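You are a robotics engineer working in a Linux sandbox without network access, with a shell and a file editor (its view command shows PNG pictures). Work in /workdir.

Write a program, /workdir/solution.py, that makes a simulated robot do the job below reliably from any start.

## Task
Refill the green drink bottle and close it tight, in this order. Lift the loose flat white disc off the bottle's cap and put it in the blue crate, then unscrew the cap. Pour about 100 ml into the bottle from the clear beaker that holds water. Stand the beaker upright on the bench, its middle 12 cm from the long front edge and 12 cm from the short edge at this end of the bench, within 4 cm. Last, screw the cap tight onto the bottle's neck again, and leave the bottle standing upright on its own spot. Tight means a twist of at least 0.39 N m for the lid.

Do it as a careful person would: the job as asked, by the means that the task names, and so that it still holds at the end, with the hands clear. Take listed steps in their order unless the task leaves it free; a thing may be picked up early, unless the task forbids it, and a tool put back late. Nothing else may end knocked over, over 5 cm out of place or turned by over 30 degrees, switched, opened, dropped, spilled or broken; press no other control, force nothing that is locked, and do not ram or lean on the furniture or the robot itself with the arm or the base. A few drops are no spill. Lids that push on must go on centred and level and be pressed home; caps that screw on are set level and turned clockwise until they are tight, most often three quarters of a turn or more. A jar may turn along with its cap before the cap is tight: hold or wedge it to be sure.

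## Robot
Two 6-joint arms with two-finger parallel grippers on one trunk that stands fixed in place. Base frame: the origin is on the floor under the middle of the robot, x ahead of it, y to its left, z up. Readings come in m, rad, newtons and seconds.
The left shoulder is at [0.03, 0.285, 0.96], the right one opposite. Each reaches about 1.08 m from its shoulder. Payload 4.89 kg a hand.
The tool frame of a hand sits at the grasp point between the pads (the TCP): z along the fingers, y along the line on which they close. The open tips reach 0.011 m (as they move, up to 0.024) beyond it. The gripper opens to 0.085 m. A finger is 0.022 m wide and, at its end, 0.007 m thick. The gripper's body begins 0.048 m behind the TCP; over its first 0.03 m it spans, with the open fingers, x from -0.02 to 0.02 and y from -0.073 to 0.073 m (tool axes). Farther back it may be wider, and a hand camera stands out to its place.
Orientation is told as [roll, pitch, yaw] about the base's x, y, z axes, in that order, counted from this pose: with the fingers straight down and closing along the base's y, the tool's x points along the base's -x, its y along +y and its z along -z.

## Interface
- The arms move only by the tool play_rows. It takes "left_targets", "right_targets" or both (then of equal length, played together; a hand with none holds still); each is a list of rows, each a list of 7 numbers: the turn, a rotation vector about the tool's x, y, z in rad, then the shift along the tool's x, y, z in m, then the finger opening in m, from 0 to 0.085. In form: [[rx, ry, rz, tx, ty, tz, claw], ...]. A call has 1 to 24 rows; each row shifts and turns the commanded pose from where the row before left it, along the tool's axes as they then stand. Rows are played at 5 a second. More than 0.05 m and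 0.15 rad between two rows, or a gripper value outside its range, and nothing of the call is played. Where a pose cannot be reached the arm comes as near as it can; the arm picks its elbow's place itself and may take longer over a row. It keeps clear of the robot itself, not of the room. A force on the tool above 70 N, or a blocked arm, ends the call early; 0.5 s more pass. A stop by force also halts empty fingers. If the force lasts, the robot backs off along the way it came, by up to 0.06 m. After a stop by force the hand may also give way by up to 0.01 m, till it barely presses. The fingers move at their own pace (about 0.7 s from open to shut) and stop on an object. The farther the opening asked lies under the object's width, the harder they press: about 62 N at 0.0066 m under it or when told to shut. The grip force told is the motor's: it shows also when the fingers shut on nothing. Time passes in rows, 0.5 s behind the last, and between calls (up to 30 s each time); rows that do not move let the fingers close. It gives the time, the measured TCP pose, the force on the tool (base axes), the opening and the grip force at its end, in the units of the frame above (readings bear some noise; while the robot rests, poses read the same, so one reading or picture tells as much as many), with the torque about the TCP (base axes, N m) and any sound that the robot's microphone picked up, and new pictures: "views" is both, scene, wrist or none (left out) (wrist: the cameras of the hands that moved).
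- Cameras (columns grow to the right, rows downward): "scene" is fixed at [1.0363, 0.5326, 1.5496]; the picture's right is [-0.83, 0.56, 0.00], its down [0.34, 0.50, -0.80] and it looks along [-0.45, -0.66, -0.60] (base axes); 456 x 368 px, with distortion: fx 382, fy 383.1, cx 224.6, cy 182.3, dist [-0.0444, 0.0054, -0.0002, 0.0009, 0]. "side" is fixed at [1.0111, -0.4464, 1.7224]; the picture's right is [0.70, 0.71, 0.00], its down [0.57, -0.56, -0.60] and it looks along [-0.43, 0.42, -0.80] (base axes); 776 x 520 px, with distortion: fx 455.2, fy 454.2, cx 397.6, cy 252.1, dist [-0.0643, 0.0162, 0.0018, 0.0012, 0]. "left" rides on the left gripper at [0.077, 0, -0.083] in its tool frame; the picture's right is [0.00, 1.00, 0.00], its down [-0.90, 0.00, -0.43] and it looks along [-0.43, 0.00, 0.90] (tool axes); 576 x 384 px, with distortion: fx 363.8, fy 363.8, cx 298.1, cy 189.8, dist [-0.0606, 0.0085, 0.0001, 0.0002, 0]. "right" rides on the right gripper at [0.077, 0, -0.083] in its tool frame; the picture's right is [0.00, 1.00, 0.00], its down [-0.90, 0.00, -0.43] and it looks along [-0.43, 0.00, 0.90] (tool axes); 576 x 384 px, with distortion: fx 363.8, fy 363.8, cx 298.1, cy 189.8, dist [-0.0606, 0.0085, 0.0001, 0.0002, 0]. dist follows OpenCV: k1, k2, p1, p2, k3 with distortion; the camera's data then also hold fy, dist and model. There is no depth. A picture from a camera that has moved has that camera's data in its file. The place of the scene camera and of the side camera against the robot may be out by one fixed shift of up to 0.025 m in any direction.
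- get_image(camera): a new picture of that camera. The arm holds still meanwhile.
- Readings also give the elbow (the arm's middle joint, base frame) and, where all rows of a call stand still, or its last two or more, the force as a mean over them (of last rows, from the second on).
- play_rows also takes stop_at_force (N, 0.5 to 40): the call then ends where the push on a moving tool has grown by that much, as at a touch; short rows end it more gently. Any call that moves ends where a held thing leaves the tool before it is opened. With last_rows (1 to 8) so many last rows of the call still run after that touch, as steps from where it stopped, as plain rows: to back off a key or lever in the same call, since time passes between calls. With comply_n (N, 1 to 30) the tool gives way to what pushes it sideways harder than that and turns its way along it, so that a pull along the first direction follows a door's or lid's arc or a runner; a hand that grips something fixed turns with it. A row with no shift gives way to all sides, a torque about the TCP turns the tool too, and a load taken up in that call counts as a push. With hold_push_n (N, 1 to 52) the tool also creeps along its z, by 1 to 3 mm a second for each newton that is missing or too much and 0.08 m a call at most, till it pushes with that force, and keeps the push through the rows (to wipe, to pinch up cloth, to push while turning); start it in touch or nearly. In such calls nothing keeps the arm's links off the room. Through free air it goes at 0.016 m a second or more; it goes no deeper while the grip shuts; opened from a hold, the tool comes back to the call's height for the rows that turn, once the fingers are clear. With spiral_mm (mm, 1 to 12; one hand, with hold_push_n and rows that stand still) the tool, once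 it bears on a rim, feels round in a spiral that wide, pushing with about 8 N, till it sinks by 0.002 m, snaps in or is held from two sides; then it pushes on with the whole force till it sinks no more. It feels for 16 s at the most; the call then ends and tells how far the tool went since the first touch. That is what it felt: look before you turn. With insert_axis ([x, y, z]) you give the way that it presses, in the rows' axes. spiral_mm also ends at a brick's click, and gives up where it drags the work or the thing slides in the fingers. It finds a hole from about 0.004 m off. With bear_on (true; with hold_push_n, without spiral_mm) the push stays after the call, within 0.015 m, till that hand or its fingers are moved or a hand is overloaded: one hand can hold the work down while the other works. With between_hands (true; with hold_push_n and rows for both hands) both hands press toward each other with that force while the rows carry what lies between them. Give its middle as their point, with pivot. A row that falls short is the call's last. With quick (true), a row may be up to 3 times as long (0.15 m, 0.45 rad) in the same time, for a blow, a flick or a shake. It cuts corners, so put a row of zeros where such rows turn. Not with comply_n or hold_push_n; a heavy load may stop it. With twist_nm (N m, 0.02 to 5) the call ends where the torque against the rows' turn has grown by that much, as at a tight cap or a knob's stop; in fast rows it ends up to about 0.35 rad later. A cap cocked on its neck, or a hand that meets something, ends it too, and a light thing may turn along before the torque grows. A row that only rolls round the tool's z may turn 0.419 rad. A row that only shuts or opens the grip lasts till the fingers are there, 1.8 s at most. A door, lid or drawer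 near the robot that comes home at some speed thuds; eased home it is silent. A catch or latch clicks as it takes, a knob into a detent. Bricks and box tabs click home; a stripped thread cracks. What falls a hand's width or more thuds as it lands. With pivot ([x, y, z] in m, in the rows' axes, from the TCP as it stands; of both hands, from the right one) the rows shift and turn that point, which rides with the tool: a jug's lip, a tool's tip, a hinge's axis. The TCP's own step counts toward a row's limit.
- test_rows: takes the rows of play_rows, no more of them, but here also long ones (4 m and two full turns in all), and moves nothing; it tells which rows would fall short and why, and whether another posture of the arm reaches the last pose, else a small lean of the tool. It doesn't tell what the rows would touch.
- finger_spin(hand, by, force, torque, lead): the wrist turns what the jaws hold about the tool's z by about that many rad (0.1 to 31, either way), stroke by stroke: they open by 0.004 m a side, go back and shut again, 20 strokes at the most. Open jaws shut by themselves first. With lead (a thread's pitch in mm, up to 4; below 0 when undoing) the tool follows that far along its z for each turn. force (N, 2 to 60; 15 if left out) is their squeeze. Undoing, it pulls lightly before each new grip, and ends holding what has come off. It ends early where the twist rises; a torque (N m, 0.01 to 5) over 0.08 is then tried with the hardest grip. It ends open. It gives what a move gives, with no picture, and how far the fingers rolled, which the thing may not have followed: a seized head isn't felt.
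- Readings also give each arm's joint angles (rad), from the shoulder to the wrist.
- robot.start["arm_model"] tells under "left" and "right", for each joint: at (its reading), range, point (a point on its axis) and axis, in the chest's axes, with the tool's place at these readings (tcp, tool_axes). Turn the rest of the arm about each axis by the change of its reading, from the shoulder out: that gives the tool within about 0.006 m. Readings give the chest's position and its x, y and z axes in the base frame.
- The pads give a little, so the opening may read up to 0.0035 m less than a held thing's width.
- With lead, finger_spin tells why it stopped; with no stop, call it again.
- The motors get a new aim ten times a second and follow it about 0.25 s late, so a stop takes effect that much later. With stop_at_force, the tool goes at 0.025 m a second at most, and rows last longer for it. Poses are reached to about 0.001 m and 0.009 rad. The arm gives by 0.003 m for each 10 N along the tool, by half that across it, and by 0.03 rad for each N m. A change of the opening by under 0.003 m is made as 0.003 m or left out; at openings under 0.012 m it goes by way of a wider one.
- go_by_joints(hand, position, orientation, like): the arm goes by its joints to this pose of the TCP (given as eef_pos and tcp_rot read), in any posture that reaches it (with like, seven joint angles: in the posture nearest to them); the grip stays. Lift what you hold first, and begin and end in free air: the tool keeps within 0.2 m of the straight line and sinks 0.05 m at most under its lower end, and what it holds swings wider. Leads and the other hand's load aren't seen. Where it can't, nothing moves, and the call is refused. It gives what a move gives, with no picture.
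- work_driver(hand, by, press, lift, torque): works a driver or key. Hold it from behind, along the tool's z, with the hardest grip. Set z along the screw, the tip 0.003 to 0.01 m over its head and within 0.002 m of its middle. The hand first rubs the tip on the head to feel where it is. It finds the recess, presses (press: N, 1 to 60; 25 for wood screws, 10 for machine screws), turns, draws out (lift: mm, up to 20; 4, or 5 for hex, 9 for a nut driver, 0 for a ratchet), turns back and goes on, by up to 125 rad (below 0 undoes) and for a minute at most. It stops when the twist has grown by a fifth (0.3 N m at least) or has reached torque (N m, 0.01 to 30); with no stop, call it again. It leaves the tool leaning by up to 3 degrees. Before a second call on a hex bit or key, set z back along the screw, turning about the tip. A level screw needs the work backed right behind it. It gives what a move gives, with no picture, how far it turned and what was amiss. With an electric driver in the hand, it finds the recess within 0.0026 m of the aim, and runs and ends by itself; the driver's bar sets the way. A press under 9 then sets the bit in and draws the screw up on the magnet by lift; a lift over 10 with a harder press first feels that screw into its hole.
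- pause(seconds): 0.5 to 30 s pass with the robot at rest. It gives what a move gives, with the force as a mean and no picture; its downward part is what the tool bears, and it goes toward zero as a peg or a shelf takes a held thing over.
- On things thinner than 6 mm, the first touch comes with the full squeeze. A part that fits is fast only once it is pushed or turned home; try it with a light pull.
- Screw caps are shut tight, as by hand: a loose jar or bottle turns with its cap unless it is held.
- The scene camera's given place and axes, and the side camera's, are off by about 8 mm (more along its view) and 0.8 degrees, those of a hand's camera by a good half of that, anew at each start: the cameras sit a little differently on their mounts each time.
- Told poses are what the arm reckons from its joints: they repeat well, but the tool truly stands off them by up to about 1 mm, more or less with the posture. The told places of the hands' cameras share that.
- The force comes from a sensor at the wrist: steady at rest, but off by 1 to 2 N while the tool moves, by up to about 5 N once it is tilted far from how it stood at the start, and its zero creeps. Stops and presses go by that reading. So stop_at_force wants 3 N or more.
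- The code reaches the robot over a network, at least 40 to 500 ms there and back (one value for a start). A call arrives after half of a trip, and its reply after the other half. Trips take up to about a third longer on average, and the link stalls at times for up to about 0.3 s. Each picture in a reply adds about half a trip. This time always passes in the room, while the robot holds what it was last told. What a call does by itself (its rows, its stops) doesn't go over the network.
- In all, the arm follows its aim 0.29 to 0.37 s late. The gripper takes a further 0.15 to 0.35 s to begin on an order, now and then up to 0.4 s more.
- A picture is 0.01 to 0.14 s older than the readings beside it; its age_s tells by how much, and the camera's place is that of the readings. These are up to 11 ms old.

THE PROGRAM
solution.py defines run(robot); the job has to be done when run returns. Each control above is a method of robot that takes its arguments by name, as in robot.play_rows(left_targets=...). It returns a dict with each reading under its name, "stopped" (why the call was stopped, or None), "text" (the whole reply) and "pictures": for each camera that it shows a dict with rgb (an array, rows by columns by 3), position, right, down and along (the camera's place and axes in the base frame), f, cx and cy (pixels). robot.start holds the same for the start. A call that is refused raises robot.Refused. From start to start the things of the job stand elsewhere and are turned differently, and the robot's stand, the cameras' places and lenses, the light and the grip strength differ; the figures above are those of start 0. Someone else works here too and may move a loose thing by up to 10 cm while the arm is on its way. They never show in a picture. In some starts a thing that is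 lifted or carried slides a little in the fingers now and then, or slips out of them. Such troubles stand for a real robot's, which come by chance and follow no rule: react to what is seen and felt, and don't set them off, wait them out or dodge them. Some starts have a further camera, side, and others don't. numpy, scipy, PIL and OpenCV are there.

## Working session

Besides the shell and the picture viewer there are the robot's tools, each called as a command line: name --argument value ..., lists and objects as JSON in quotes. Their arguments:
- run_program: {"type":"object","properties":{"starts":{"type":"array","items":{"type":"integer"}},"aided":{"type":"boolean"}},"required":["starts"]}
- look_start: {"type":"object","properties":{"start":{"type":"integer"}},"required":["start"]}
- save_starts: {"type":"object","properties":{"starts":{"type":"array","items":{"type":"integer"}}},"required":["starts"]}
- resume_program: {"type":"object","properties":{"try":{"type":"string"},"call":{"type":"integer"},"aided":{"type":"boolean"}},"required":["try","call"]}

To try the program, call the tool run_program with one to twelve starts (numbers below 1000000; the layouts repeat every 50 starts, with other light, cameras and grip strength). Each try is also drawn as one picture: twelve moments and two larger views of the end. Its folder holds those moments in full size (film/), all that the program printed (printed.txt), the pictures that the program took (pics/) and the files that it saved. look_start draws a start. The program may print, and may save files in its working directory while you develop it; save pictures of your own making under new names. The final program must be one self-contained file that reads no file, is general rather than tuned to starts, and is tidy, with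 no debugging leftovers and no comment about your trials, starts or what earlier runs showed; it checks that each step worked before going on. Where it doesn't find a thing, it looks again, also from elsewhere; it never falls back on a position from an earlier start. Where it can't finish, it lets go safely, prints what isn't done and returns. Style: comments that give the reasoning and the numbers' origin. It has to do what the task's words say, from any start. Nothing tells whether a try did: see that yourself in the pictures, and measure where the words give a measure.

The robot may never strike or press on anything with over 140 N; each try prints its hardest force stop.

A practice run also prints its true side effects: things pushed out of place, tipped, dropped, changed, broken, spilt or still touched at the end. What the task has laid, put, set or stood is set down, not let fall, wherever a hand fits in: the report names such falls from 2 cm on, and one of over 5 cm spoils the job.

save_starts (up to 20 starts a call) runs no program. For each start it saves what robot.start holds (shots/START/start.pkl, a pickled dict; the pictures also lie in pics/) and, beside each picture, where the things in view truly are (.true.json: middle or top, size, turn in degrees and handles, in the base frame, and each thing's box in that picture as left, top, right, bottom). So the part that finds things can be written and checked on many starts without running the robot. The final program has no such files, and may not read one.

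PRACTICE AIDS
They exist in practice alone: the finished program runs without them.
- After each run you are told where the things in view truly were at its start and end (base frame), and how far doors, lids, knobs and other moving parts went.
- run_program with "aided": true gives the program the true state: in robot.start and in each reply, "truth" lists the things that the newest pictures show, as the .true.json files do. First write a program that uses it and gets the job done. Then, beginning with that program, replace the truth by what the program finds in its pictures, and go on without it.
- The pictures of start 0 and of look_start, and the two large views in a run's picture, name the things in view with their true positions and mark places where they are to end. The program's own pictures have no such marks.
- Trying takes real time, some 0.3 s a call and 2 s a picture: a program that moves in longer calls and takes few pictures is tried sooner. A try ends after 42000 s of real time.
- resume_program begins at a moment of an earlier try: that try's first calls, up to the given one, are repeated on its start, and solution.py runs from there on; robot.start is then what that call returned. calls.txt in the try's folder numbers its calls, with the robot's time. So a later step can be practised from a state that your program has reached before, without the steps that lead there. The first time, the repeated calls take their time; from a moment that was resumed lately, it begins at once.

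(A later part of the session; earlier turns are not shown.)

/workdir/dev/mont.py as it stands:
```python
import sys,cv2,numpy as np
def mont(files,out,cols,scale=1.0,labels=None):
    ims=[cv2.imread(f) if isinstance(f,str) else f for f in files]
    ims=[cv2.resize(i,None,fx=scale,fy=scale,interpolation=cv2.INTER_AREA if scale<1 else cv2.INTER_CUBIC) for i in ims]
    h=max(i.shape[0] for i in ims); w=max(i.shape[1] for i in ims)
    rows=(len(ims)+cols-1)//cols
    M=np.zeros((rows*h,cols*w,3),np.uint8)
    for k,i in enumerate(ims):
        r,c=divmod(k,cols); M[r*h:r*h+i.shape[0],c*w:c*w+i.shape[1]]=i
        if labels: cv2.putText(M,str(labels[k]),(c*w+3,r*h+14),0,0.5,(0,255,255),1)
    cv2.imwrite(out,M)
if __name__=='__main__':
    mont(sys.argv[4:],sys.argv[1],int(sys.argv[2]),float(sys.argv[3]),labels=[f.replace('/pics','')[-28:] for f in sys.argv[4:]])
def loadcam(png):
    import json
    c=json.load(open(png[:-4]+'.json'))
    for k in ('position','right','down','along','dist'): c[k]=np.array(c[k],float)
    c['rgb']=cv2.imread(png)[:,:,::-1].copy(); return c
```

```bash
cd /workdir && ls . src dev runs | head -120 && cat src/a_geometry.py
```

```text
.:
dev
pics
runs
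shots
solution.py
src
start0

dev:
base.py
collect.py
fingerfit.py
lipview.py
lipview2.py
logs.py
mont.py
obs.py
pourx.py
xarm.py

runs:
004_start11
005_start11
006_start11
007_start11
008_start11
009_start11
010_start11
011_start11
012_start11
013_start11
014_start11
015_start11
015_start61
016_start11
016_start111
016_start161
016_start211
016_start261
016_start61
017_start19
017_start33
017_start44
018_start0
018_start1
018_start10
018_start12
018_start2
018_start3
018_start4
018_start5
018_start6
018_start7
018_start8
018_start9

src:
a_geometry.py
import math

import cv2
import numpy as np
from scipy.optimize import least_squares
from scipy.spatial.transform import Rotation

X, Y, Z = np.eye(3)
DOWNWARD = np.diag([-1.0, 1.0, -1.0])  # the tool's axes at roll = pitch = yaw = 0


def turn(vector):
    return cv2.Rodrigues(np.asarray(vector, float))[0]


def turn_vector(axes):
    return Rotation.from_matrix(axes).as_rotvec()


def unit(vector):
    return vector / np.linalg.norm(vector, axis=-1, keepdims=True)


def heading(degrees):
    return np.array([math.cos(math.radians(degrees)), math.sin(math.radians(degrees)), 0.0])


def bearing(vector):
    return math.degrees(math.atan2(vector[1], vector[0]))


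def at_height(point, height):
    return np.array([point[0], point[1], height])


def tool_axes(yaw, dip, camera_up=False):
    """Fingers along the heading yaw, dip degrees under the level, closing sideways."""
    along = heading(yaw) * math.cos(math.radians(dip)) - Z * math.sin(math.radians(dip))
    across = heading(yaw - 90 if camera_up else yaw + 90)
    return np.column_stack([np.cross(across, along), across, along])


def circle(centre, radius, axes=np.eye(3), count=72):
    """Points and tangents of a circle about the third of the axes."""
    angles = np.linspace(0, 2 * math.pi, count, endpoint=False)[:, None]
    spokes = np.cos(angles) * axes[:, 0] + np.sin(angles) * axes[:, 1]
    return centre + radius * spokes, np.cross(axes[:, 2], spokes)


def line(start, end, count):
    start, end = np.asarray(start, float), np.asarray(end, float)
    return np.linspace(start, end, count), np.tile(unit(end - start), (count, 1))


class View:
    """A picture with the lens and the pose of its camera (axes: right, down, along)."""

    def __init__(self, picture):
        self.rgb = np.ascontiguousarray(picture["rgb"])
        self.position = np.array(picture["position"], float)
        axes = np.column_stack([picture["right"], picture["down"], picture["along"]])
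        self.axes = Rotation.from_matrix(axes).as_matrix()
        self.focal = np.array([picture["f"], picture.get("fy", picture["f"])])
        self.centre = np.array([picture["cx"], picture["cy"]])
        self.distortion = np.array(picture.get("dist", np.zeros(5)), float)
        # In logarithms an edge is as strong in dim light as in bright light.
        self.log = np.log(cv2.GaussianBlur(self.rgb.astype(np.float32), (0, 0), 0.6) + 12)

    def placed(self, position, axes):
        """The same picture from another pose, or in another frame."""
        view = object.__new__(View)
        view.__dict__.update(self.__dict__, position=position, axes=axes)
        return view

    def project(self, points):
        local = (points - self.position) @ self.axes
        flat = np.clip(local[..., :2] / np.maximum(local[..., 2:], 1e-3), -1.5, 1.5)
        x, y = flat[..., 0], flat[..., 1]
        k1, k2, p1, p2, k3 = self.distortion
        r2 = x * x + y * y
        gain = 1 + r2 * (k1 + r2 * (k2 + r2 * k3))
        bent = np.stack([x * gain + 2 * p1 * x * y + p2 * (r2 + 2 * x * x),
                         y * gain + 2 * p2 * x * y + p1 * (r2 + 2 * y * y)], -1)
        return bent * self.focal + self.centre

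    def rays(self, pixels):
        bent = (np.asarray(pixels, float).reshape(-1, 1, 2) - self.centre) / self.focal
        flat = cv2.undistortPoints(bent, np.eye(3), self.distortion).reshape(-1, 2)
        return np.column_stack([flat, np.ones(len(flat))]) @ self.axes.T

    def on_level(self, pixels, height):
        rays = self.rays(pixels)
        return self.position + rays * (height - self.position[2]) / rays[:, 2:]

    def shows(self, pixels, margin=2):
        size = np.array(self.rgb.shape[1::-1])
        return np.all((pixels >= margin) & (pixels <= size - 1 - margin), -1)

    def trace(self, points, tangents):
        """A curve's pixels and its normals, which point to the curve's right in the picture."""
        pixels = self.project(points)
        along = unit(self.project(points + 1e-4 * tangents) - pixels + 1e-12)
        return pixels, np.stack([-along[..., 1], along[..., 0]], -1)


def sample(image, pixels):
    pixels = pixels.astype(np.float32)
    return cv2.remap(image, pixels[..., 0], pixels[..., 1], cv2.INTER_LINEAR,
                     borderMode=cv2.BORDER_REPLICATE)
```

```bash
cd /workdir && cat dev/collect.py
```

```text
import pickle,time
np.set_printoptions(precision=4,suppress=True,linewidth=200)
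CAMERA_AT=np.array([0.0769,0,-0.0835]); CAMERA_ALONG=np.array([-0.4302,0,0.9027])
LOG=[]; TR={}
def things(r): return r['truth']['things'] if isinstance(r['truth'],dict) else r['truth']
def note(r):
    for t in things(r):
        if t['name']=='plastic lid' and t['size'][0]!=0.074: continue
        if t['name']=='sample bag' or (t['name']=='lid' and t['size'][0]>0.05): continue
        o=TR.get(t['name'])
        TR[t['name']]=t
def T(n): return np.array(TR[n]['centre'])
def aim(target,yaw,dip,dist,up=False):
    R=tool_axes(yaw,dip,up); return target-R@(CAMERA_AT+dist*CAMERA_ALONG),R
class Lost(Exception): pass
class Arm:
    def __init__(s,robot,h): s.robot=robot; s.h=h; s.take(robot.start); s.opening=0.085
    def take(s,r):
        s.r=r; s.p=np.array(r[s.h+'_eef_pos']); s.R=Rotation.from_euler('xyz',r[s.h+'_tcp_rot']).as_matrix()@DOWNWARD; s.gap=r[s.h+'_finger_gap']; return r
    def rows(s,poses):
        p,R=s.p,s.R; rows=[]
        for q,Q in poses: rows.append([*map(float,turn_vector(R.T@Q)),*map(float,R.T@(q-p)),s.opening]); p,R=q,Q
        return rows
    def reaches(s,poses):
        r=s.robot.test_rows(**{s.h+'_targets':s.rows(poses)}); print({k:v for k,v in r.items() if k!='truth'}); return 'every row is in reach' in r['text']
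    def play(s,rows,**kw):
        r=s.take(s.robot.play_rows(**{s.h+'_targets':rows},views='none',**kw))
        if r['stopped'] and 'changed by as much' not in r['stopped']: print('  STOP',r['clock'],r['stopped'][:150],r[s.h+'_ft_force'])
        for l in r['text'].split('\n'):
            if 'sound' in l or 'heard' in l: print('  SOUND',r['clock'],l)
        if r['stopped'] and 'changed by as much' not in r['stopped'] and 'twist_nm' not in kw: raise Lost(r['stopped'])
        return r
    def move(s,p=None,R=None,opening=None,step=0.045,swing=0.14,ease=True,**kw):
        p=s.p if p is None else np.array(p,float); R=s.R if R is None else R
        if opening is not None: s.opening=opening
        w=turn_vector(s.R.T@R); n=max(np.linalg.norm(p-s.p)/step,np.linalg.norm(w)/swing)
        parts=max(1,math.ceil(n/21)); p0,R0=s.p,s.R
        for k in range(parts):
            m=max(1,math.ceil(n/parts)); d=np.ones(m)
            if ease and m>1: d=np.convolve(d,[1/3]*3)
            f=(k+np.cumsum(d)/m)/parts; keep=s.p,s.R
            s.p,s.R=p0+(p-p0)*k/parts,R0@turn(w*k/parts)
            r=s.play(s.rows([(p0+(p-p0)*x,R0@turn(w*x)) for x in f]),**kw)
            if r['stopped']: return r
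        e=np.linalg.norm(s.p-p); a=np.linalg.norm(turn_vector(s.R.T@R))
        if e>0.003 or a>0.015: print('  SHORT',s.h,r['clock'],p,(s.p-p)*1000,a)
        return r
    def grip(s,o):
        s.opening=o; r=s.play([[0,0,0,0,0,0,o]]*2); return r
    def look(s,tag,cam=None):
        cam=cam or s.h
        r=s.robot.get_image(camera=cam); note(r)
        LOG.append(dict(tag=tag,cam=cam,pic=r['pictures'][cam],truth=things(r),p=s.p,R=s.R,gap=s.gap,hand=s.h,keys=list(r.keys()))); return r
    def inhand(s,name,tag):
        r=s.look(tag)
        for t in things(r):
            if t['name']==name and t['size']==TR[name]['size']: print('  IN',tag,s.r['clock'],np.round(s.R.T@(np.array(t['centre'])-s.p)*1000,1),'tilt',t['tilt'],'yaw',t['yaw'],'gap',s.gap,s.r[s.h+'_grasp_force']); return
        print('  IN',tag,'not seen')
def moved(name,old):
    d=np.linalg.norm(T(name)-old)
    if d>0.004: print('  MOVED',name,old,T(name))
    return d>0.004
def run(robot):
    try: job(robot)
    except Lost as e:
        print('LOST',e); robot.pause(seconds=1)
        for c in ('left','right','scene'): r=Arm(robot,'left').look('lost',c)
        print({k:(v['centre'],v.get('tilt')) for k,v in TR.items()})
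    finally: pickle.dump(LOG,open('log.pkl','wb')); print(' '*1500)
def exp_id():
    import os
    for i in range(100):
        try: os.mkdir(f'/tmp/expids/{i}'); return i
        except FileExistsError: pass
def lost(a,name):
    a.take(a.robot.pause(seconds=1)); p=a.p; a.grip(0.085 if name!='beaker' else 0.035); a.look('lost '+name); a.look('lost','scene'); print('  DROP',name,'hand',p,TR[name]['centre'],TR[name]['tilt'])
def job(robot):
    K=exp_id(); CLAW=[0.055,0.052,0.049,0.045][K%4]; print('EXP',K,CLAW)
    note(robot.start); L=Arm(robot,'left'); A=Arm(robot,'right')
    for c,p in robot.start['pictures'].items():
        a=L if c=='left' else A; LOG.append(dict(tag='start',cam=c,pic=p,truth=things(robot.start),p=a.p,R=a.R,gap=a.gap,hand=a.h))
    L.move(*aim(np.array([0.68,0.13,0.8]),0,90,0.5)); L.look('survey')
    L.move([0.45,0.3,1.22],tool_axes(0,90))
    A.move(*aim(np.array([0.76,-0.13,0.88]),10,75,0.45)); A.look('survey')
    while True:
        d=T('plastic lid'); R=tool_axes(22,62); g=d-0.003*R[:,2]
        A.move(g-0.10*R[:,2]+0.02*Z,R); A.look('disc far')
        if moved('plastic lid',d): continue
        A.move(g-0.04*R[:,2]); A.look('disc near')
        if moved('plastic lid',d): continue
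        A.move(g,step=0.012); A.grip(0.071); A.inhand('plastic lid','disc gripped')
        try: A.move(g+0.06*Z,step=0.015); A.inhand('plastic lid','disc lifted'); break
        except Lost:
            lost(A,'plastic lid')
            if T('plastic lid')[2]<1: raise
    while True:
        cr=TR['sample crate']; c0=T('sample crate'); ex=heading(cr['yaw']); ey=np.cross(Z,ex)
        c=c0-0.058*ey; h=ex if ex@(c-[0.06,-0.42,0])>0 else -ex; c=c+0.03*h
        A.move(at_height(c,1.15),tool_axes(bearing(h),85),step=0.03); A.inhand('plastic lid','over crate')
        if moved('sample crate',c0): continue
        A.move(at_height(c,0.95),step=0.03); A.inhand('plastic lid','at crate')
        if not moved('sample crate',c0): break
    A.move(at_height(c,0.83),step=0.03); A.move(at_height(c,0.785),step=0.005,ease=False,stop_at_force=5); print('disc down',A.p)
    A.grip(0.085); A.move(at_height(c,1.05)); A.look('disc laid'); print('disc',TR['plastic lid'])
    A.move([0.6,-0.3,1.2])
    RB=tool_axes(35,18,True)
    A.take(robot.go_by_joints(hand='right',position=[0.65,-0.25,1.15],orientation=list(map(float,Rotation.from_matrix(RB@DOWNWARD).as_euler('xyz'))),like=[0.1,0.4,0,1.8,0.6,-1.2,0]))
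    A.look('flipped')
    while True:
        bo=T('drink bottle'); g=at_height(bo,0.922)-0.006*RB[:,2]
        A.move(g-0.13*RB[:,2]+0.03*Z,RB); A.look('bottle far')
        if moved('drink bottle',bo): continue
        A.move(g-0.06*RB[:,2]+0.01*Z,step=0.025); A.look('bottle near')
        if moved('drink bottle',bo): continue
        A.move(g,step=0.012); A.grip(0.065); A.grip(CLAW); A.inhand('drink bottle','bottle gripped'); home=g
        try: A.move(g+0.15*Z,step=0.02); A.inhand('drink bottle','bottle lifted'); break
        except Lost:
            lost(A,'drink bottle'); A.move(A.p-0.08*RB[:,2],step=0.02); A.look('lost')
            if TR['drink bottle']['tilt']>5: raise
    M=np.array([0.58,0.10,1.15]); mt=RB.T@(at_height(bo,1.005)-g)
    def level():
        # aided: a slide is a turn about the closing axis plus a shift along the bottle
        t=TR['drink bottle']; c=A.R.T@(T('drink bottle')-A.p); print('  bottle tilt',t['tilt'],t['foot_top_z'])
    W=M-RB@mt; A.move(W,RB,step=0.025); A.move(W,RB); A.inhand('drink bottle','bottle work')
    L.move(M+0.06*Z,tool_axes(-60,90),opening=0.055); L.look('cap on bottle')
    cap=T('lid') if 'lid' in TR else M-0.005*Z; print('cap',cap,TR.get('lid'))
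    L.move(cap+0.014*Z,step=0.012); L.grip(0.02); L.inhand('lid','cap gripped'); print('F',L.r['left_ft_force'],L.r['left_moment'])
    r=L.take(robot.finger_spin(hand='left',by=-12,force=40,lead=-4)); print('spin',r['stopped'],r['fingers rolled'],L.p,L.gap,bearing(L.R[:,1]))
    L.grip(0.02)
    L.move(L.p+0.05*Z,step=0.012); L.inhand('lid','cap lifted'); A.inhand('drink bottle','bottle open')
    print('yaw',bearing(L.R[:,1])-90,L.r['left_joint angles'][6]); L.move(R=tool_axes(40,90)); L.look('mouth')
    PARK=np.array([0.54,-0.22,1.08]); A.move(W-0.08*heading(35),step=0.025); A.move(PARK,step=0.025); A.inhand('drink bottle','bottle parked')
    corner=bo+[-0.42,0.385,0]; goal=corner+[0.12,-0.12,0]
    def free(p):
        cr=TR['sample crate']; ex=heading(cr['yaw']); l=p-T('sample crate'); dc=np.linalg.norm(np.maximum(abs(np.array([l@ex,l@np.cross(Z,ex)]))-[.1125,.15],0))
        return min(dc,np.linalg.norm((p-T('beaker'))[:2])-0.06,np.linalg.norm((p-goal)[:2])-0.06,np.linalg.norm((p-corner)[:2]-[.4,-.2])-0.045,corner[1]-p[1]+0.01,p[0]-corner[0]+0.01)
    spot=max((np.array([x,y,0]) for x in np.arange(0.5,0.83,0.02) for y in np.arange(0.0,0.34,0.02)),key=free); print('spot',spot,free(spot))
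    L.move(at_height(spot,1.1),step=0.035); L.inhand('lid','cap over spot'); L.move(at_height(spot,0.82),step=0.035); L.move(at_height(spot,0.79),step=0.004,ease=False,stop_at_force=4); print('cap down',L.p)
    L.grip(0.055); L.move(L.p+0.07*Z); L.look('cap laid'); L.move(L.p+0.15*Z,opening=0.085)
    L.move(*aim(np.array([0.77,0.21,0.8]),0,100,0.42)); L.look('beaker survey')
    while True:
        b=at_height(T('beaker'),0.902)
        L.move(*aim(b-0.03*Z,90,110,0.2)); L.look('beaker top')
        if moved('beaker',at_height(b,0.841)): continue
        def pinch(ua):
            u=heading(ua); return b+0.0412*u-0.006*Z,turn(-np.cross(u,Z)*math.radians(6))@tool_axes(ua+90,90)
        for ua in sorted(range(-165,11,15),key=lambda a:abs(a+50)):
            g,R=pinch(ua); q=b+0.06*heading(ua); cr=TR['sample crate']; ex=heading(cr['yaw']); l=q-T('sample crate')
            cl=min(np.linalg.norm(np.maximum(abs(np.array([l@ex,l@np.cross(Z,ex)]))-[.1125,.15],0)),np.linalg.norm((q-corner)[:2]-[.4,-.2])-0.04)
            if cl>0.035 and L.reaches([(g+0.06*Z,R),(g,R),(g+0.14*Z,R)]): break
        else: print('NO PINCH')
        print('pinch',ua,cl)
        L.move(g+0.06*Z,R,opening=0.035); L.look('beaker near')
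        if moved('beaker',at_height(b,0.841)): L.grip(0.085); continue
        L.move(g,step=0.012); L.grip(0.012); L.grip(0); L.inhand('beaker','beaker gripped')
        lip=R.T@(b-0.0465*heading(ua)-g-0.001*Z); cen=R.T@(b-g)
        try: L.move(g+0.14*Z,step=0.015); L.inhand('beaker','beaker lifted'); break
        except Lost:
            lost(L,'beaker'); L.move(at_height(L.p,1.0)); L.grip(0.085)
            if TR['beaker']['tilt']>5: raise
    ua=-50; u=heading(ua); ax=np.cross(u,Z); RU=turn(-ax*math.radians(6))@tool_axes(ua+90,90)
    def pose(th,off,h):
        Rt=turn(ax*math.radians(th))@RU; return M+off*u+h*Z-Rt@lip,Rt
    L.move(*pose(0,0.09,-0.09),step=0.025,swing=0.1); L.inhand('beaker','beaker carried')
    L.move(*pose(25,0.07,0.02),step=0.02,swing=0.06); L.inhand('beaker','beaker staged')
    A.move(W-0.1*heading(35)+0.04*heading(125),step=0.025); A.move(W,RB,step=0.02);  A.move(W,RB); A.inhand('drink bottle','bottle back')
    L.move(*pose(35,0.02,0.04),step=0.012,swing=0.05); L.inhand('beaker','beaker tilted'); A.look('beaker by bottle')
    L.move(*pose(40,-0.008,0.03),step=0.008,swing=0.05); L.inhand('beaker','beaker over'); A.inhand('drink bottle','beaker over'); L.look('over','scene')
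    L.move(*pose(25,0.07,0.03),step=0.015,swing=0.06)
    A.move(W-0.1*heading(35)+0.04*heading(125),step=0.025); A.move(PARK,step=0.025)
    L.move(*pose(0,0.09,-0.09),step=0.02,swing=0.06)
    g=at_height(goal,0.902)-RU@cen; L.move(g+0.14*Z,RU,step=0.025); L.inhand('beaker','beaker over goal')
    L.move(g+0.015*Z,step=0.02); L.move(g-0.01*Z,step=0.003,ease=False,stop_at_force=3); print('beaker down',L.p-g)
    L.grip(0.035); L.move(L.p+0.07*Z,step=0.02); L.look('beaker stood'); print(TR['beaker'],goal)
    cap=T('lid'); L.move(at_height(L.p,1.02)); L.move(at_height(cap,1.02),tool_axes(0,90),opening=0.055); L.look('cap far')
    while True:
        cap=T('lid'); L.move(cap+0.065*Z); L.look('cap near')
        if moved('lid',cap): continue
        L.move(cap+0.014*Z,step=0.012); L.grip(0.02); L.inhand('lid','cap regripped')
        try: L.move(L.p+0.2*Z,step=0.03); L.inhand('lid','cap up'); break
        except Lost:
            lost(L,'lid'); L.move(at_height(L.p,1.02),opening=0.055); L.look('cap far')
            if TR['lid']['tilt']>5: raise
    L.move(M+[0.03,0.1,0.05],step=0.035); L.move(M+0.06*Z,tool_axes(100,90))
    A.move(W-0.08*heading(35),step=0.025); A.move(W,RB,step=0.02); A.move(W,RB); A.inhand('drink bottle','bottle for cap')
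    L.inhand('lid','cap over mouth'); ct=L.R.T@(T('lid')-L.p); bt=TR['drink bottle']; mouth=at_height(T('drink bottle'),bt['foot_top_z'][1]); print('mouth',mouth,bt['tilt'])
    g=mouth+0.013*Z-L.R@ct; L.move(g,step=0.012); L.move(g); L.look('cap close')
    L.move(g-0.025*Z,step=0.002,ease=False,stop_at_force=4); print('seated',L.p-mouth,L.r['left_ft_force'])
    def state(tag):
        r=L.r; print(tag,'yaw',round(bearing(L.R[:,1])-90),'z',round((L.p-mouth)[2]*1000,1),'F',r['left_ft_force'],'M',r['left_moment'][2],r['right_moment'][2])
    L.play([[0,0,0,0,0,0,0.02]]*4,hold_push_n=6); state('pressed')
    if K%2:
        for k in range(8): r=L.play([[0,0,0.175,0,0,0,0.02]]*3,hold_push_n=6,twist_nm=0.15); state('turn')
        L.grip(0.048); L.move(R=tool_axes(-30,90)); L.move(R=tool_axes(80,90)); L.grip(0.02)
        for k in range(25):
            r=L.play([[0,0,0.04,0,0,0,0.02]]*4,twist_nm=0.3); state('turn')
            if abs(r['left_moment'][2])>0.45 or r['stopped']: break
    else:
        r=L.play([[0,0,0.175,0,0,0,0.02]]*16,hold_push_n=6,twist_nm=0.15); state('turn')
    L.inhand('lid','cap started'); A.inhand('drink bottle','cap started')
    for k in range(3):
        r=L.take(robot.finger_spin(hand='left',by=8,force=30,lead=4,torque=0.55)); print('spin',r['clock'],r['stopped'],r['fingers rolled'],r.get('strokes'),L.p-mouth); L.opening=L.gap
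        if r['stopped']: break
    L.inhand('lid','cap screwed'); A.inhand('drink bottle','cap screwed')
    L.grip(0.02); r=robot.pause(seconds=1); L.take(r); print('M0',r['left_moment'],r['right_moment'])
    r=L.play([[0,0,0.02,0,0,0,0.02]]*12,twist_nm=0.5); print('M1',r['left_moment'],r['right_moment'],bearing(L.R[:,1])); L.inhand('lid','cap tried'); A.inhand('drink bottle','cap tried')
    L.grip(0.055); L.move(L.p+0.04*Z); L.move([0.45,0.3,1.22],tool_axes(0,90))
    A.move(home+0.15*Z,RB,step=0.025); A.inhand('drink bottle','bottle over home'); A.move(home+0.015*Z,step=0.02); A.move(home-0.01*Z,step=0.003,ease=False,stop_at_force=4); print('bottle down',A.p-home)
    A.grip(0.085); A.move(home-0.06*RB[:,2]+0.01*Z,step=0.015); A.move(home-0.13*RB[:,2]+0.05*Z); A.look('end'); print(TR['drink bottle'],TR['lid'])
```

```bash
cd /workdir && cat dev/fingerfit.py && cat dev/logs.py
```

```text
import sys,pickle; sys.path.insert(0,'/workdir/dev')
exec(open('/workdir/src/a_geometry.py').read())
from mont import mont
np.set_printoptions(precision=4,suppress=True,linewidth=200)
CAM_AT=np.array([0.0769,0,-0.0835]); CAM_AX=np.array([[0,-0.9027,-0.4302],[1,0,0],[0,-0.4302,0.9027]]); CAM_AX=Rotation.from_matrix(CAM_AX).as_matrix()
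V=[]
for s in range(60):
    st=pickle.load(open(f'/workdir/shots/{s}/start.pkl','rb'))
    for h in ('left','right'): V.append(View(st['pictures'][h]).placed(CAM_AT,CAM_AX))
names='g xa xb zt zt2 yo yc zb'.split()
G0=np.array([0.0426,0.011,-0.011,0.011,0.011,0.0501,0.0437,-0.0255])
def edges(G):
    g,xa,xb,zt,zt2,yo,yc,zb=G
    # (start,end,count,polarity: +1 when brighter to the right of the curve for the +y finger)
    E=[((xa,g+.0025,zt),(xa,g+.006,zt),6,-1),((xa,yo,zt-.001),(xa,yo,zt-.008),8,-1),((-.006,g,zt2),(.007,g,zt2),10,-1),
       ((xb,g,-.017),(xb,g,zt-.005),14,-1),((xa,yo,-.004),(xa,yo,zb+.002),10,1),((xa,yc,zb+.002),(xa,yc,zt-.003),14,1),((xa,g+.006,zb),(xa,g+.0025,zb),6,1)]
    P=[];T=[];S=[];I=[]
    for side in (1,-1):
        m=np.array([1,side,1])
        for k,(a,b,n,pol) in enumerate(E):
            p,t=line(a*m,b*m,n); P.append(p);T.append(t);S+= [pol*side]*n; I+=[k]*n
    return np.vstack(P),np.vstack(T),np.array(S),np.array(I)
def slopes(v,px,nr,reach):
    t=np.arange(-reach-1,reach+1.01,0.5); al=np.stack([nr[:,1],-nr[:,0]],-1)
    g=v.log.mean(2)
    prof=sum(sample(g,px[:,None]+t[:,None]*nr[:,None]+k*al[:,None]) for k in (-1,0,1))/3
    return t[2:-2],prof[:,4:]-prof[:,:-4]
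def moved(v,q): return v.placed(CAM_AT+q[:3],turn(q[3:])@CAM_AX)
def coarse(v,G):
    P,T,S,I=edges(G); g=cv2.GaussianBlur(v.log.mean(2),(0,0),1.5); gx=cv2.Sobel(g,-1,1,0)/8; gy=cv2.Sobel(g,-1,0,1)/8
    px,nr=v.trace(P,T); best=(-1,None)
    a=np.arange(-.012,.0121,.0007)
    sh=np.stack(np.meshgrid(a,a),-1).reshape(-1,2)
    for d in np.arange(-.015,.0151,.0015):
        q=np.column_stack([sh,np.full(len(sh),d)])@CAM_AX.T
        uv=v.project(P[None]-q[:,None]); sc=(np.clip((sample(gx,uv)*nr[:,0]+sample(gy,uv)*nr[:,1])*S,-.02,.08)).mean(1)
        if sc.max()>best[0]: best=(sc.max(),q[sc.argmax()])
    return np.r_[best[1],0,0,0]
def meas(v,q,G,reach):
    P,T,S,I=edges(G); px,nr=moved(v,q).trace(P,T); t,d=slopes(v,px,nr,reach); d=d*S[:,None]
    k=np.clip(d.argmax(1),1,len(t)-2); r=np.arange(len(k)); a,b,c=d[r,k-1],d[r,k],d[r,k+1]
    off=t[k]+0.5*np.clip(0.5*(a-c)/np.minimum(a-2*b+c,-1e-6),-1,1)
    w=np.clip(b/0.3,0,1)*(b>=np.maximum(a,c))*(b>0.04)
    return px+off[:,None]*nr,nr,w,off
def res(v,q,G,m,P=None):
    if P is None: P=edges(G)[0]
    return ((moved(v,q).project(P)-m[0])*m[1]).sum(1)*m[2]/0.3
SIG=np.array([.003]*3+[.005]*3)
def fit(v,q,G,reaches=(4,2.5,1.5)):
    P=edges(G)[0]
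    for reach in reaches:
        m=meas(v,q,G,reach)
        q=least_squares(lambda q:np.r_[res(v,q,G,m,P),q/SIG],q,loss='soft_l1',x_scale=SIG).x
    return q,m
if __name__=='__main__':
    G=G0.copy(); Q=[coarse(v,G) for v in V]
    for it in range(4):
        out=[fit(v,q,G) for v,q in zip(V,Q)]; Q=[o[0] for o in out]; M=[o[1] for o in out]
        # shared dims by Schur complement
        H=np.zeros((8,8)); b=np.zeros(8)
        for v,q,m in zip(V,Q,M):
            f=lambda x:np.r_[res(v,x[:6],x[6:],m),x[:6]/SIG]; x=np.r_[q,G]; r=f(x); w=(1+r*r)**-.25
            J=np.array([(f(x+1e-6*e)-r)/1e-6 for e in np.eye(14)]).T*w[:,None]; r=r*w
            A=J.T@J; g=J.T@r; K=np.linalg.solve(A[:6,:6],A[:6,6:]); H+=A[6:,6:]-A[6:,:6]@K; b+=g[6:]-K.T@g[:6]
        pr=1/np.array([1e-5,.002,.002,.002,.002,.002,.002,.002])**2
        G=G-np.linalg.solve(H+np.diag(pr),b+pr*(G-G0)); print(dict(zip(names,np.round(G*1000,2))))
        A=np.array(Q); print('mean',A.mean(0)*1000,'sd',A.std(0)*1000)
        I=edges(G)[3]; O=np.array([m[3]*edges(G)[2] for m in M]); W=np.array([m[2] for m in M])
        print('per edge',[(round(float(np.median(O[:,I==k][W[:,I==k]>.2])),2),round(float(np.std(O[:,I==k][W[:,I==k]>.2])),2),round(float(W[:,I==k].mean()),2)) for k in range(7)])
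    pickle.dump((G,Q),open('/tmp/fg.pkl','wb'))
    L=[]
    for v,q in list(zip(V,Q))[:6]:
        im=cv2.resize((255*(v.rgb[:,:,::-1]/255.)**0.5).astype(np.uint8),None,fx=3,fy=3,interpolation=cv2.INTER_CUBIC)
        for uv in moved(v,q).project(edges(G)[0]): cv2.circle(im,tuple(((uv+.5)*3).astype(int)),1,(0,0,255),-1)
        L.append(im[700:])
    mont(L[:3],'/tmp/m.png',1,1)
import pickle,glob,sys,numpy as np,cv2
sys.path.insert(0,'/workdir/dev')
from mont import mont
def load(run): return pickle.load(open(glob.glob(f'/workdir/runs/{run}*/**/log.pkl',recursive=True)[0],'rb'))
def show(run,tags,cols=4,scale=0.85,out='/tmp/m.png'):
    E=[e for e in load(run) if e['tag'] in tags]
    mont([e['pic']['rgb'][:,:,::-1].copy() for e in E],out,cols,scale,[e['tag'] for e in E])
if __name__=='__main__':
    show(sys.argv[1],sys.argv[2].split(','),*(int(sys.argv[3]),float(sys.argv[4])) if len(sys.argv)>3 else ())
```

```bash
cd /workdir && cat dev/mont.py && python3 dev/logs.py 018_start5 "start,survey,disc far,disc near,disc gripped,over crate,at crate,disc laid,flipped" 4 0.8
```

```text
import sys,cv2,numpy as np
def mont(files,out,cols,scale=1.0,labels=None):
    ims=[cv2.imread(f) if isinstance(f,str) else f for f in files]
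    ims=[cv2.resize(i,None,fx=scale,fy=scale,interpolation=cv2.INTER_AREA if scale<1 else cv2.INTER_CUBIC) for i in ims]
    h=max(i.shape[0] for i in ims); w=max(i.shape[1] for i in ims)
    rows=(len(ims)+cols-1)//cols
    M=np.zeros((rows*h,cols*w,3),np.uint8)
    for k,i in enumerate(ims):
        r,c=divmod(k,cols); M[r*h:r*h+i.shape[0],c*w:c*w+i.shape[1]]=i
        if labels: cv2.putText(M,str(labels[k]),(c*w+3,r*h+14),0,0.5,(0,255,255),1)
    cv2.imwrite(out,M)
if __name__=='__main__':
    mont(sys.argv[4:],sys.argv[1],int(sys.argv[2]),float(sys.argv[3]),labels=[f.replace('/pics','')[-28:] for f in sys.argv[4:]])
def loadcam(png):
    import json
    c=json.load(open(png[:-4]+'.json'))
    for k in ('position','right','down','along','dist'): c[k]=np.array(c[k],float)
    c['rgb']=cv2.imread(png)[:,:,::-1].copy(); return c
```

View /tmp/m.png

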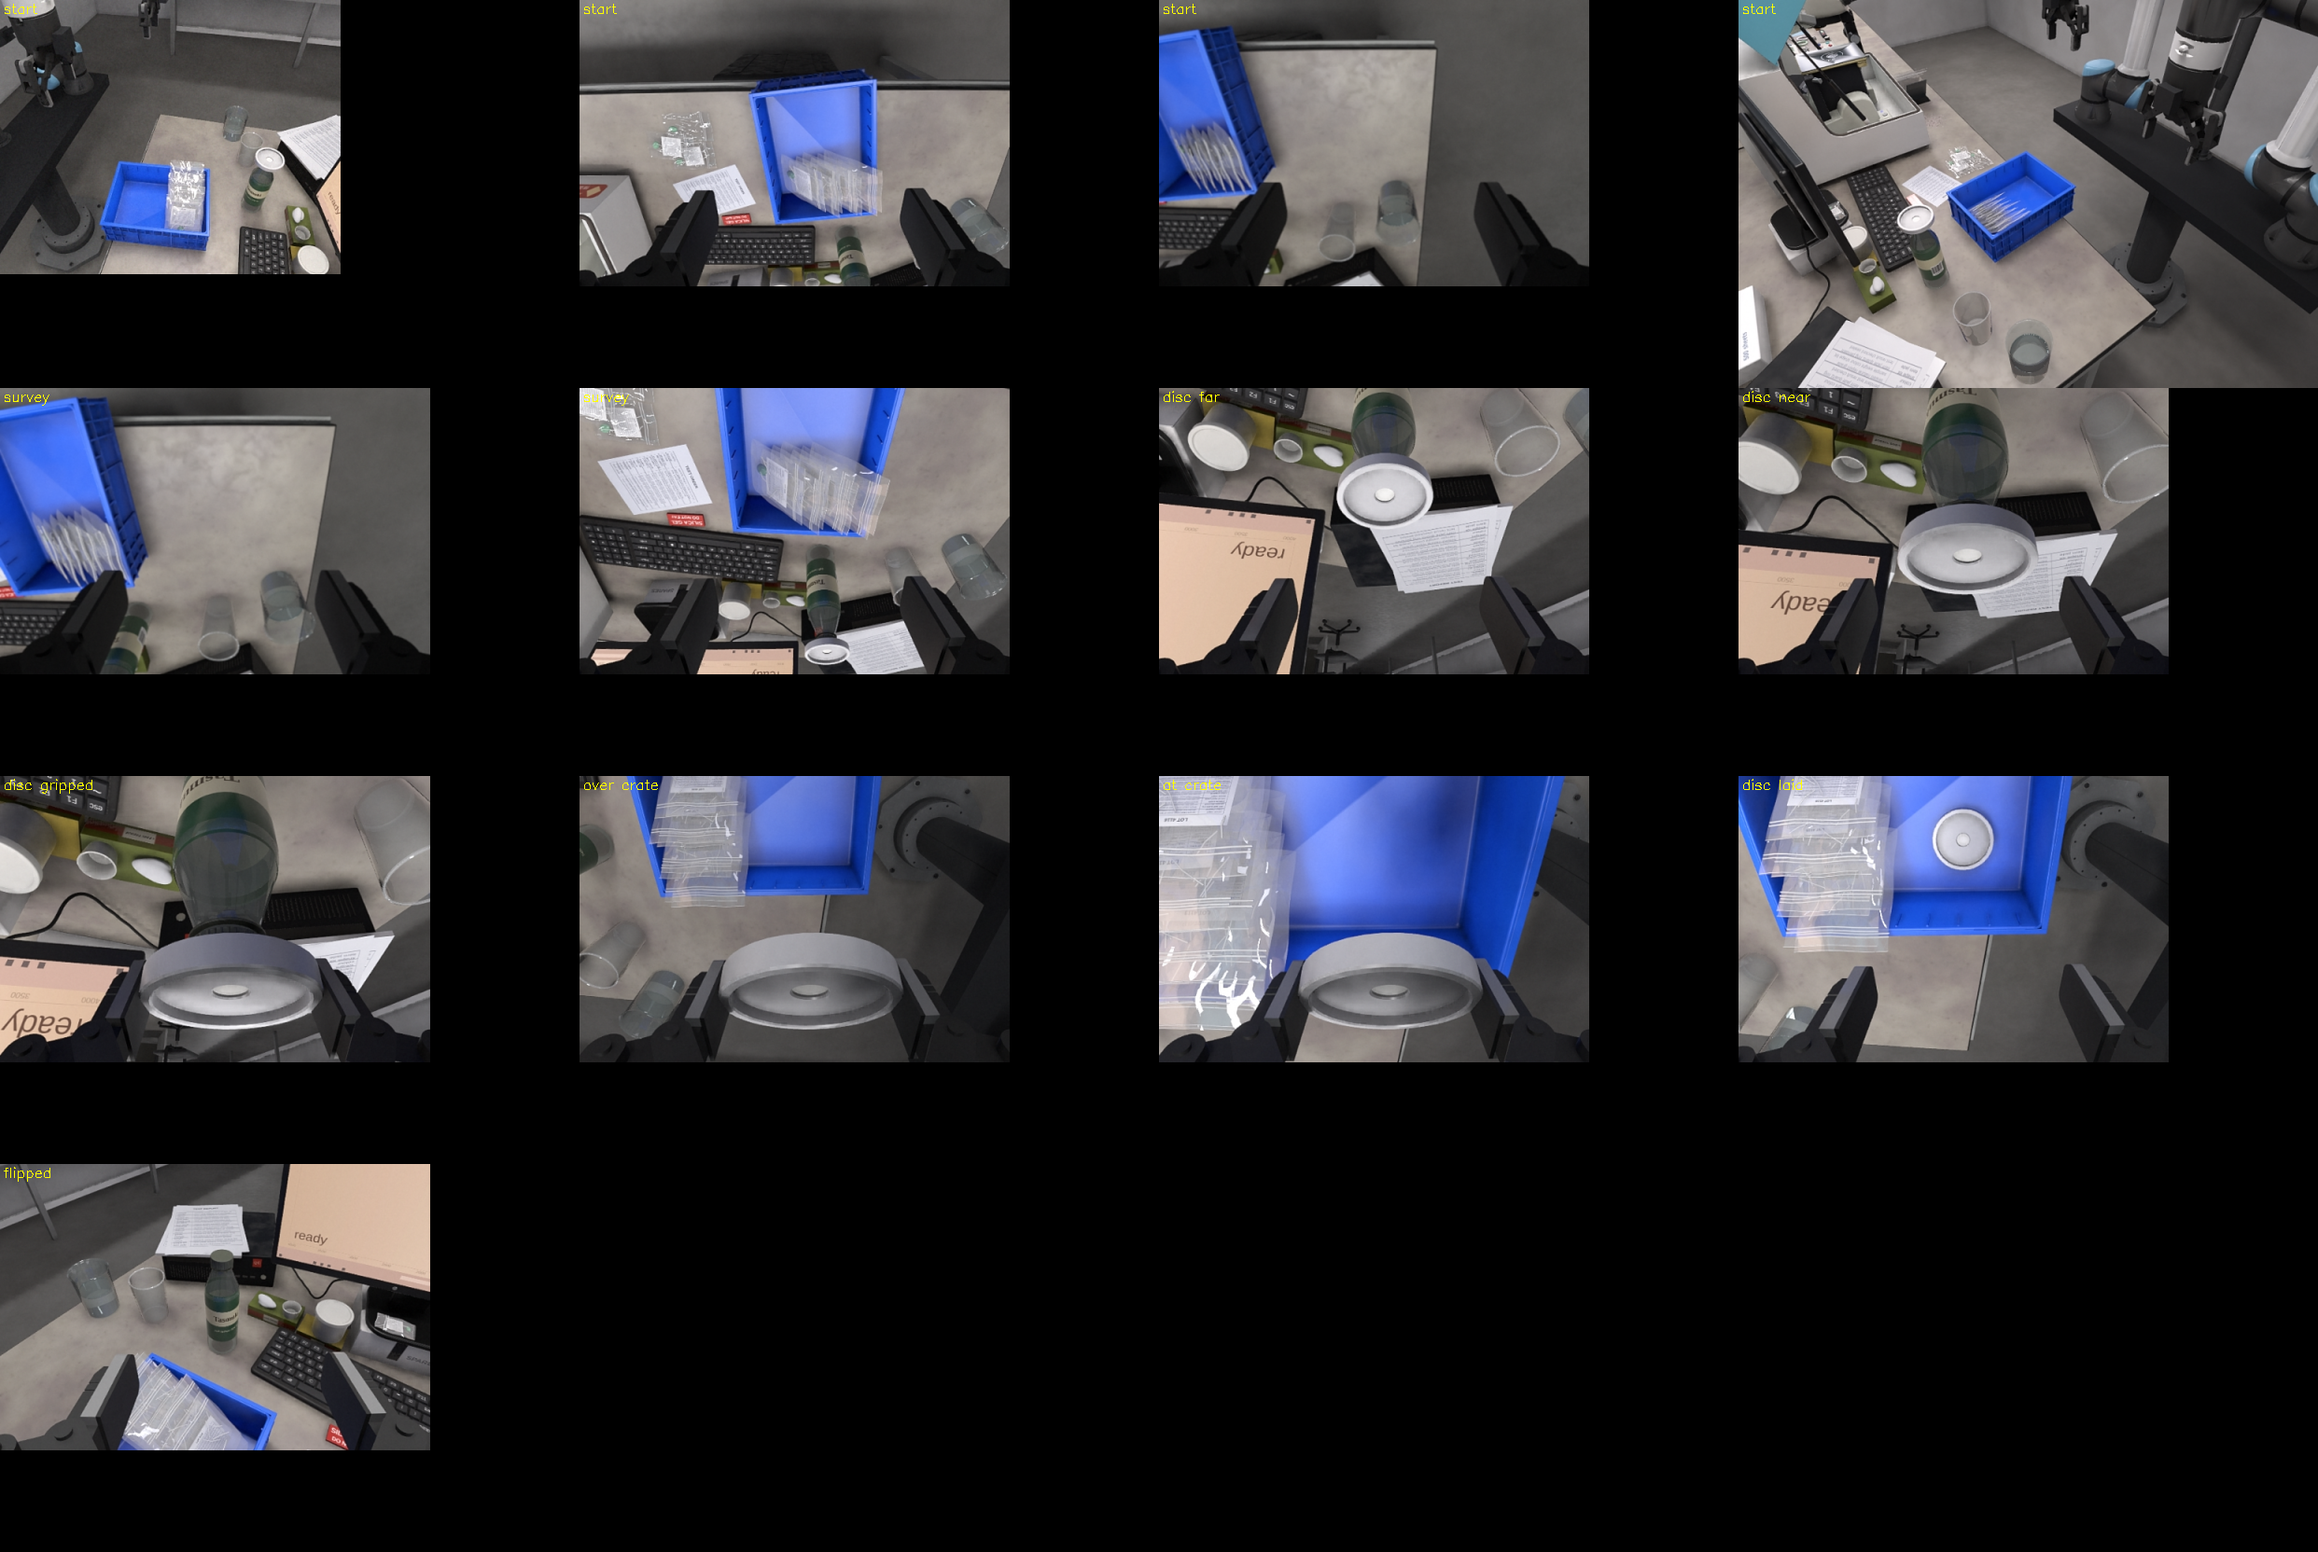

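```bash
cd /workdir && python3 dev/logs.py 018_start5 "bottle far,bottle near,bottle gripped,bottle work,cap on bottle,cap gripped,cap lifted,bottle open,mouth,cap laid,beaker survey,beaker top,beaker near,beaker gripped,beaker lifted,beaker staged,beaker tilted,beaker by bottle,beaker over,cap far,cap near,cap over mouth,cap close,cap screwed" 5 0.75
```

```text
(no output)
```

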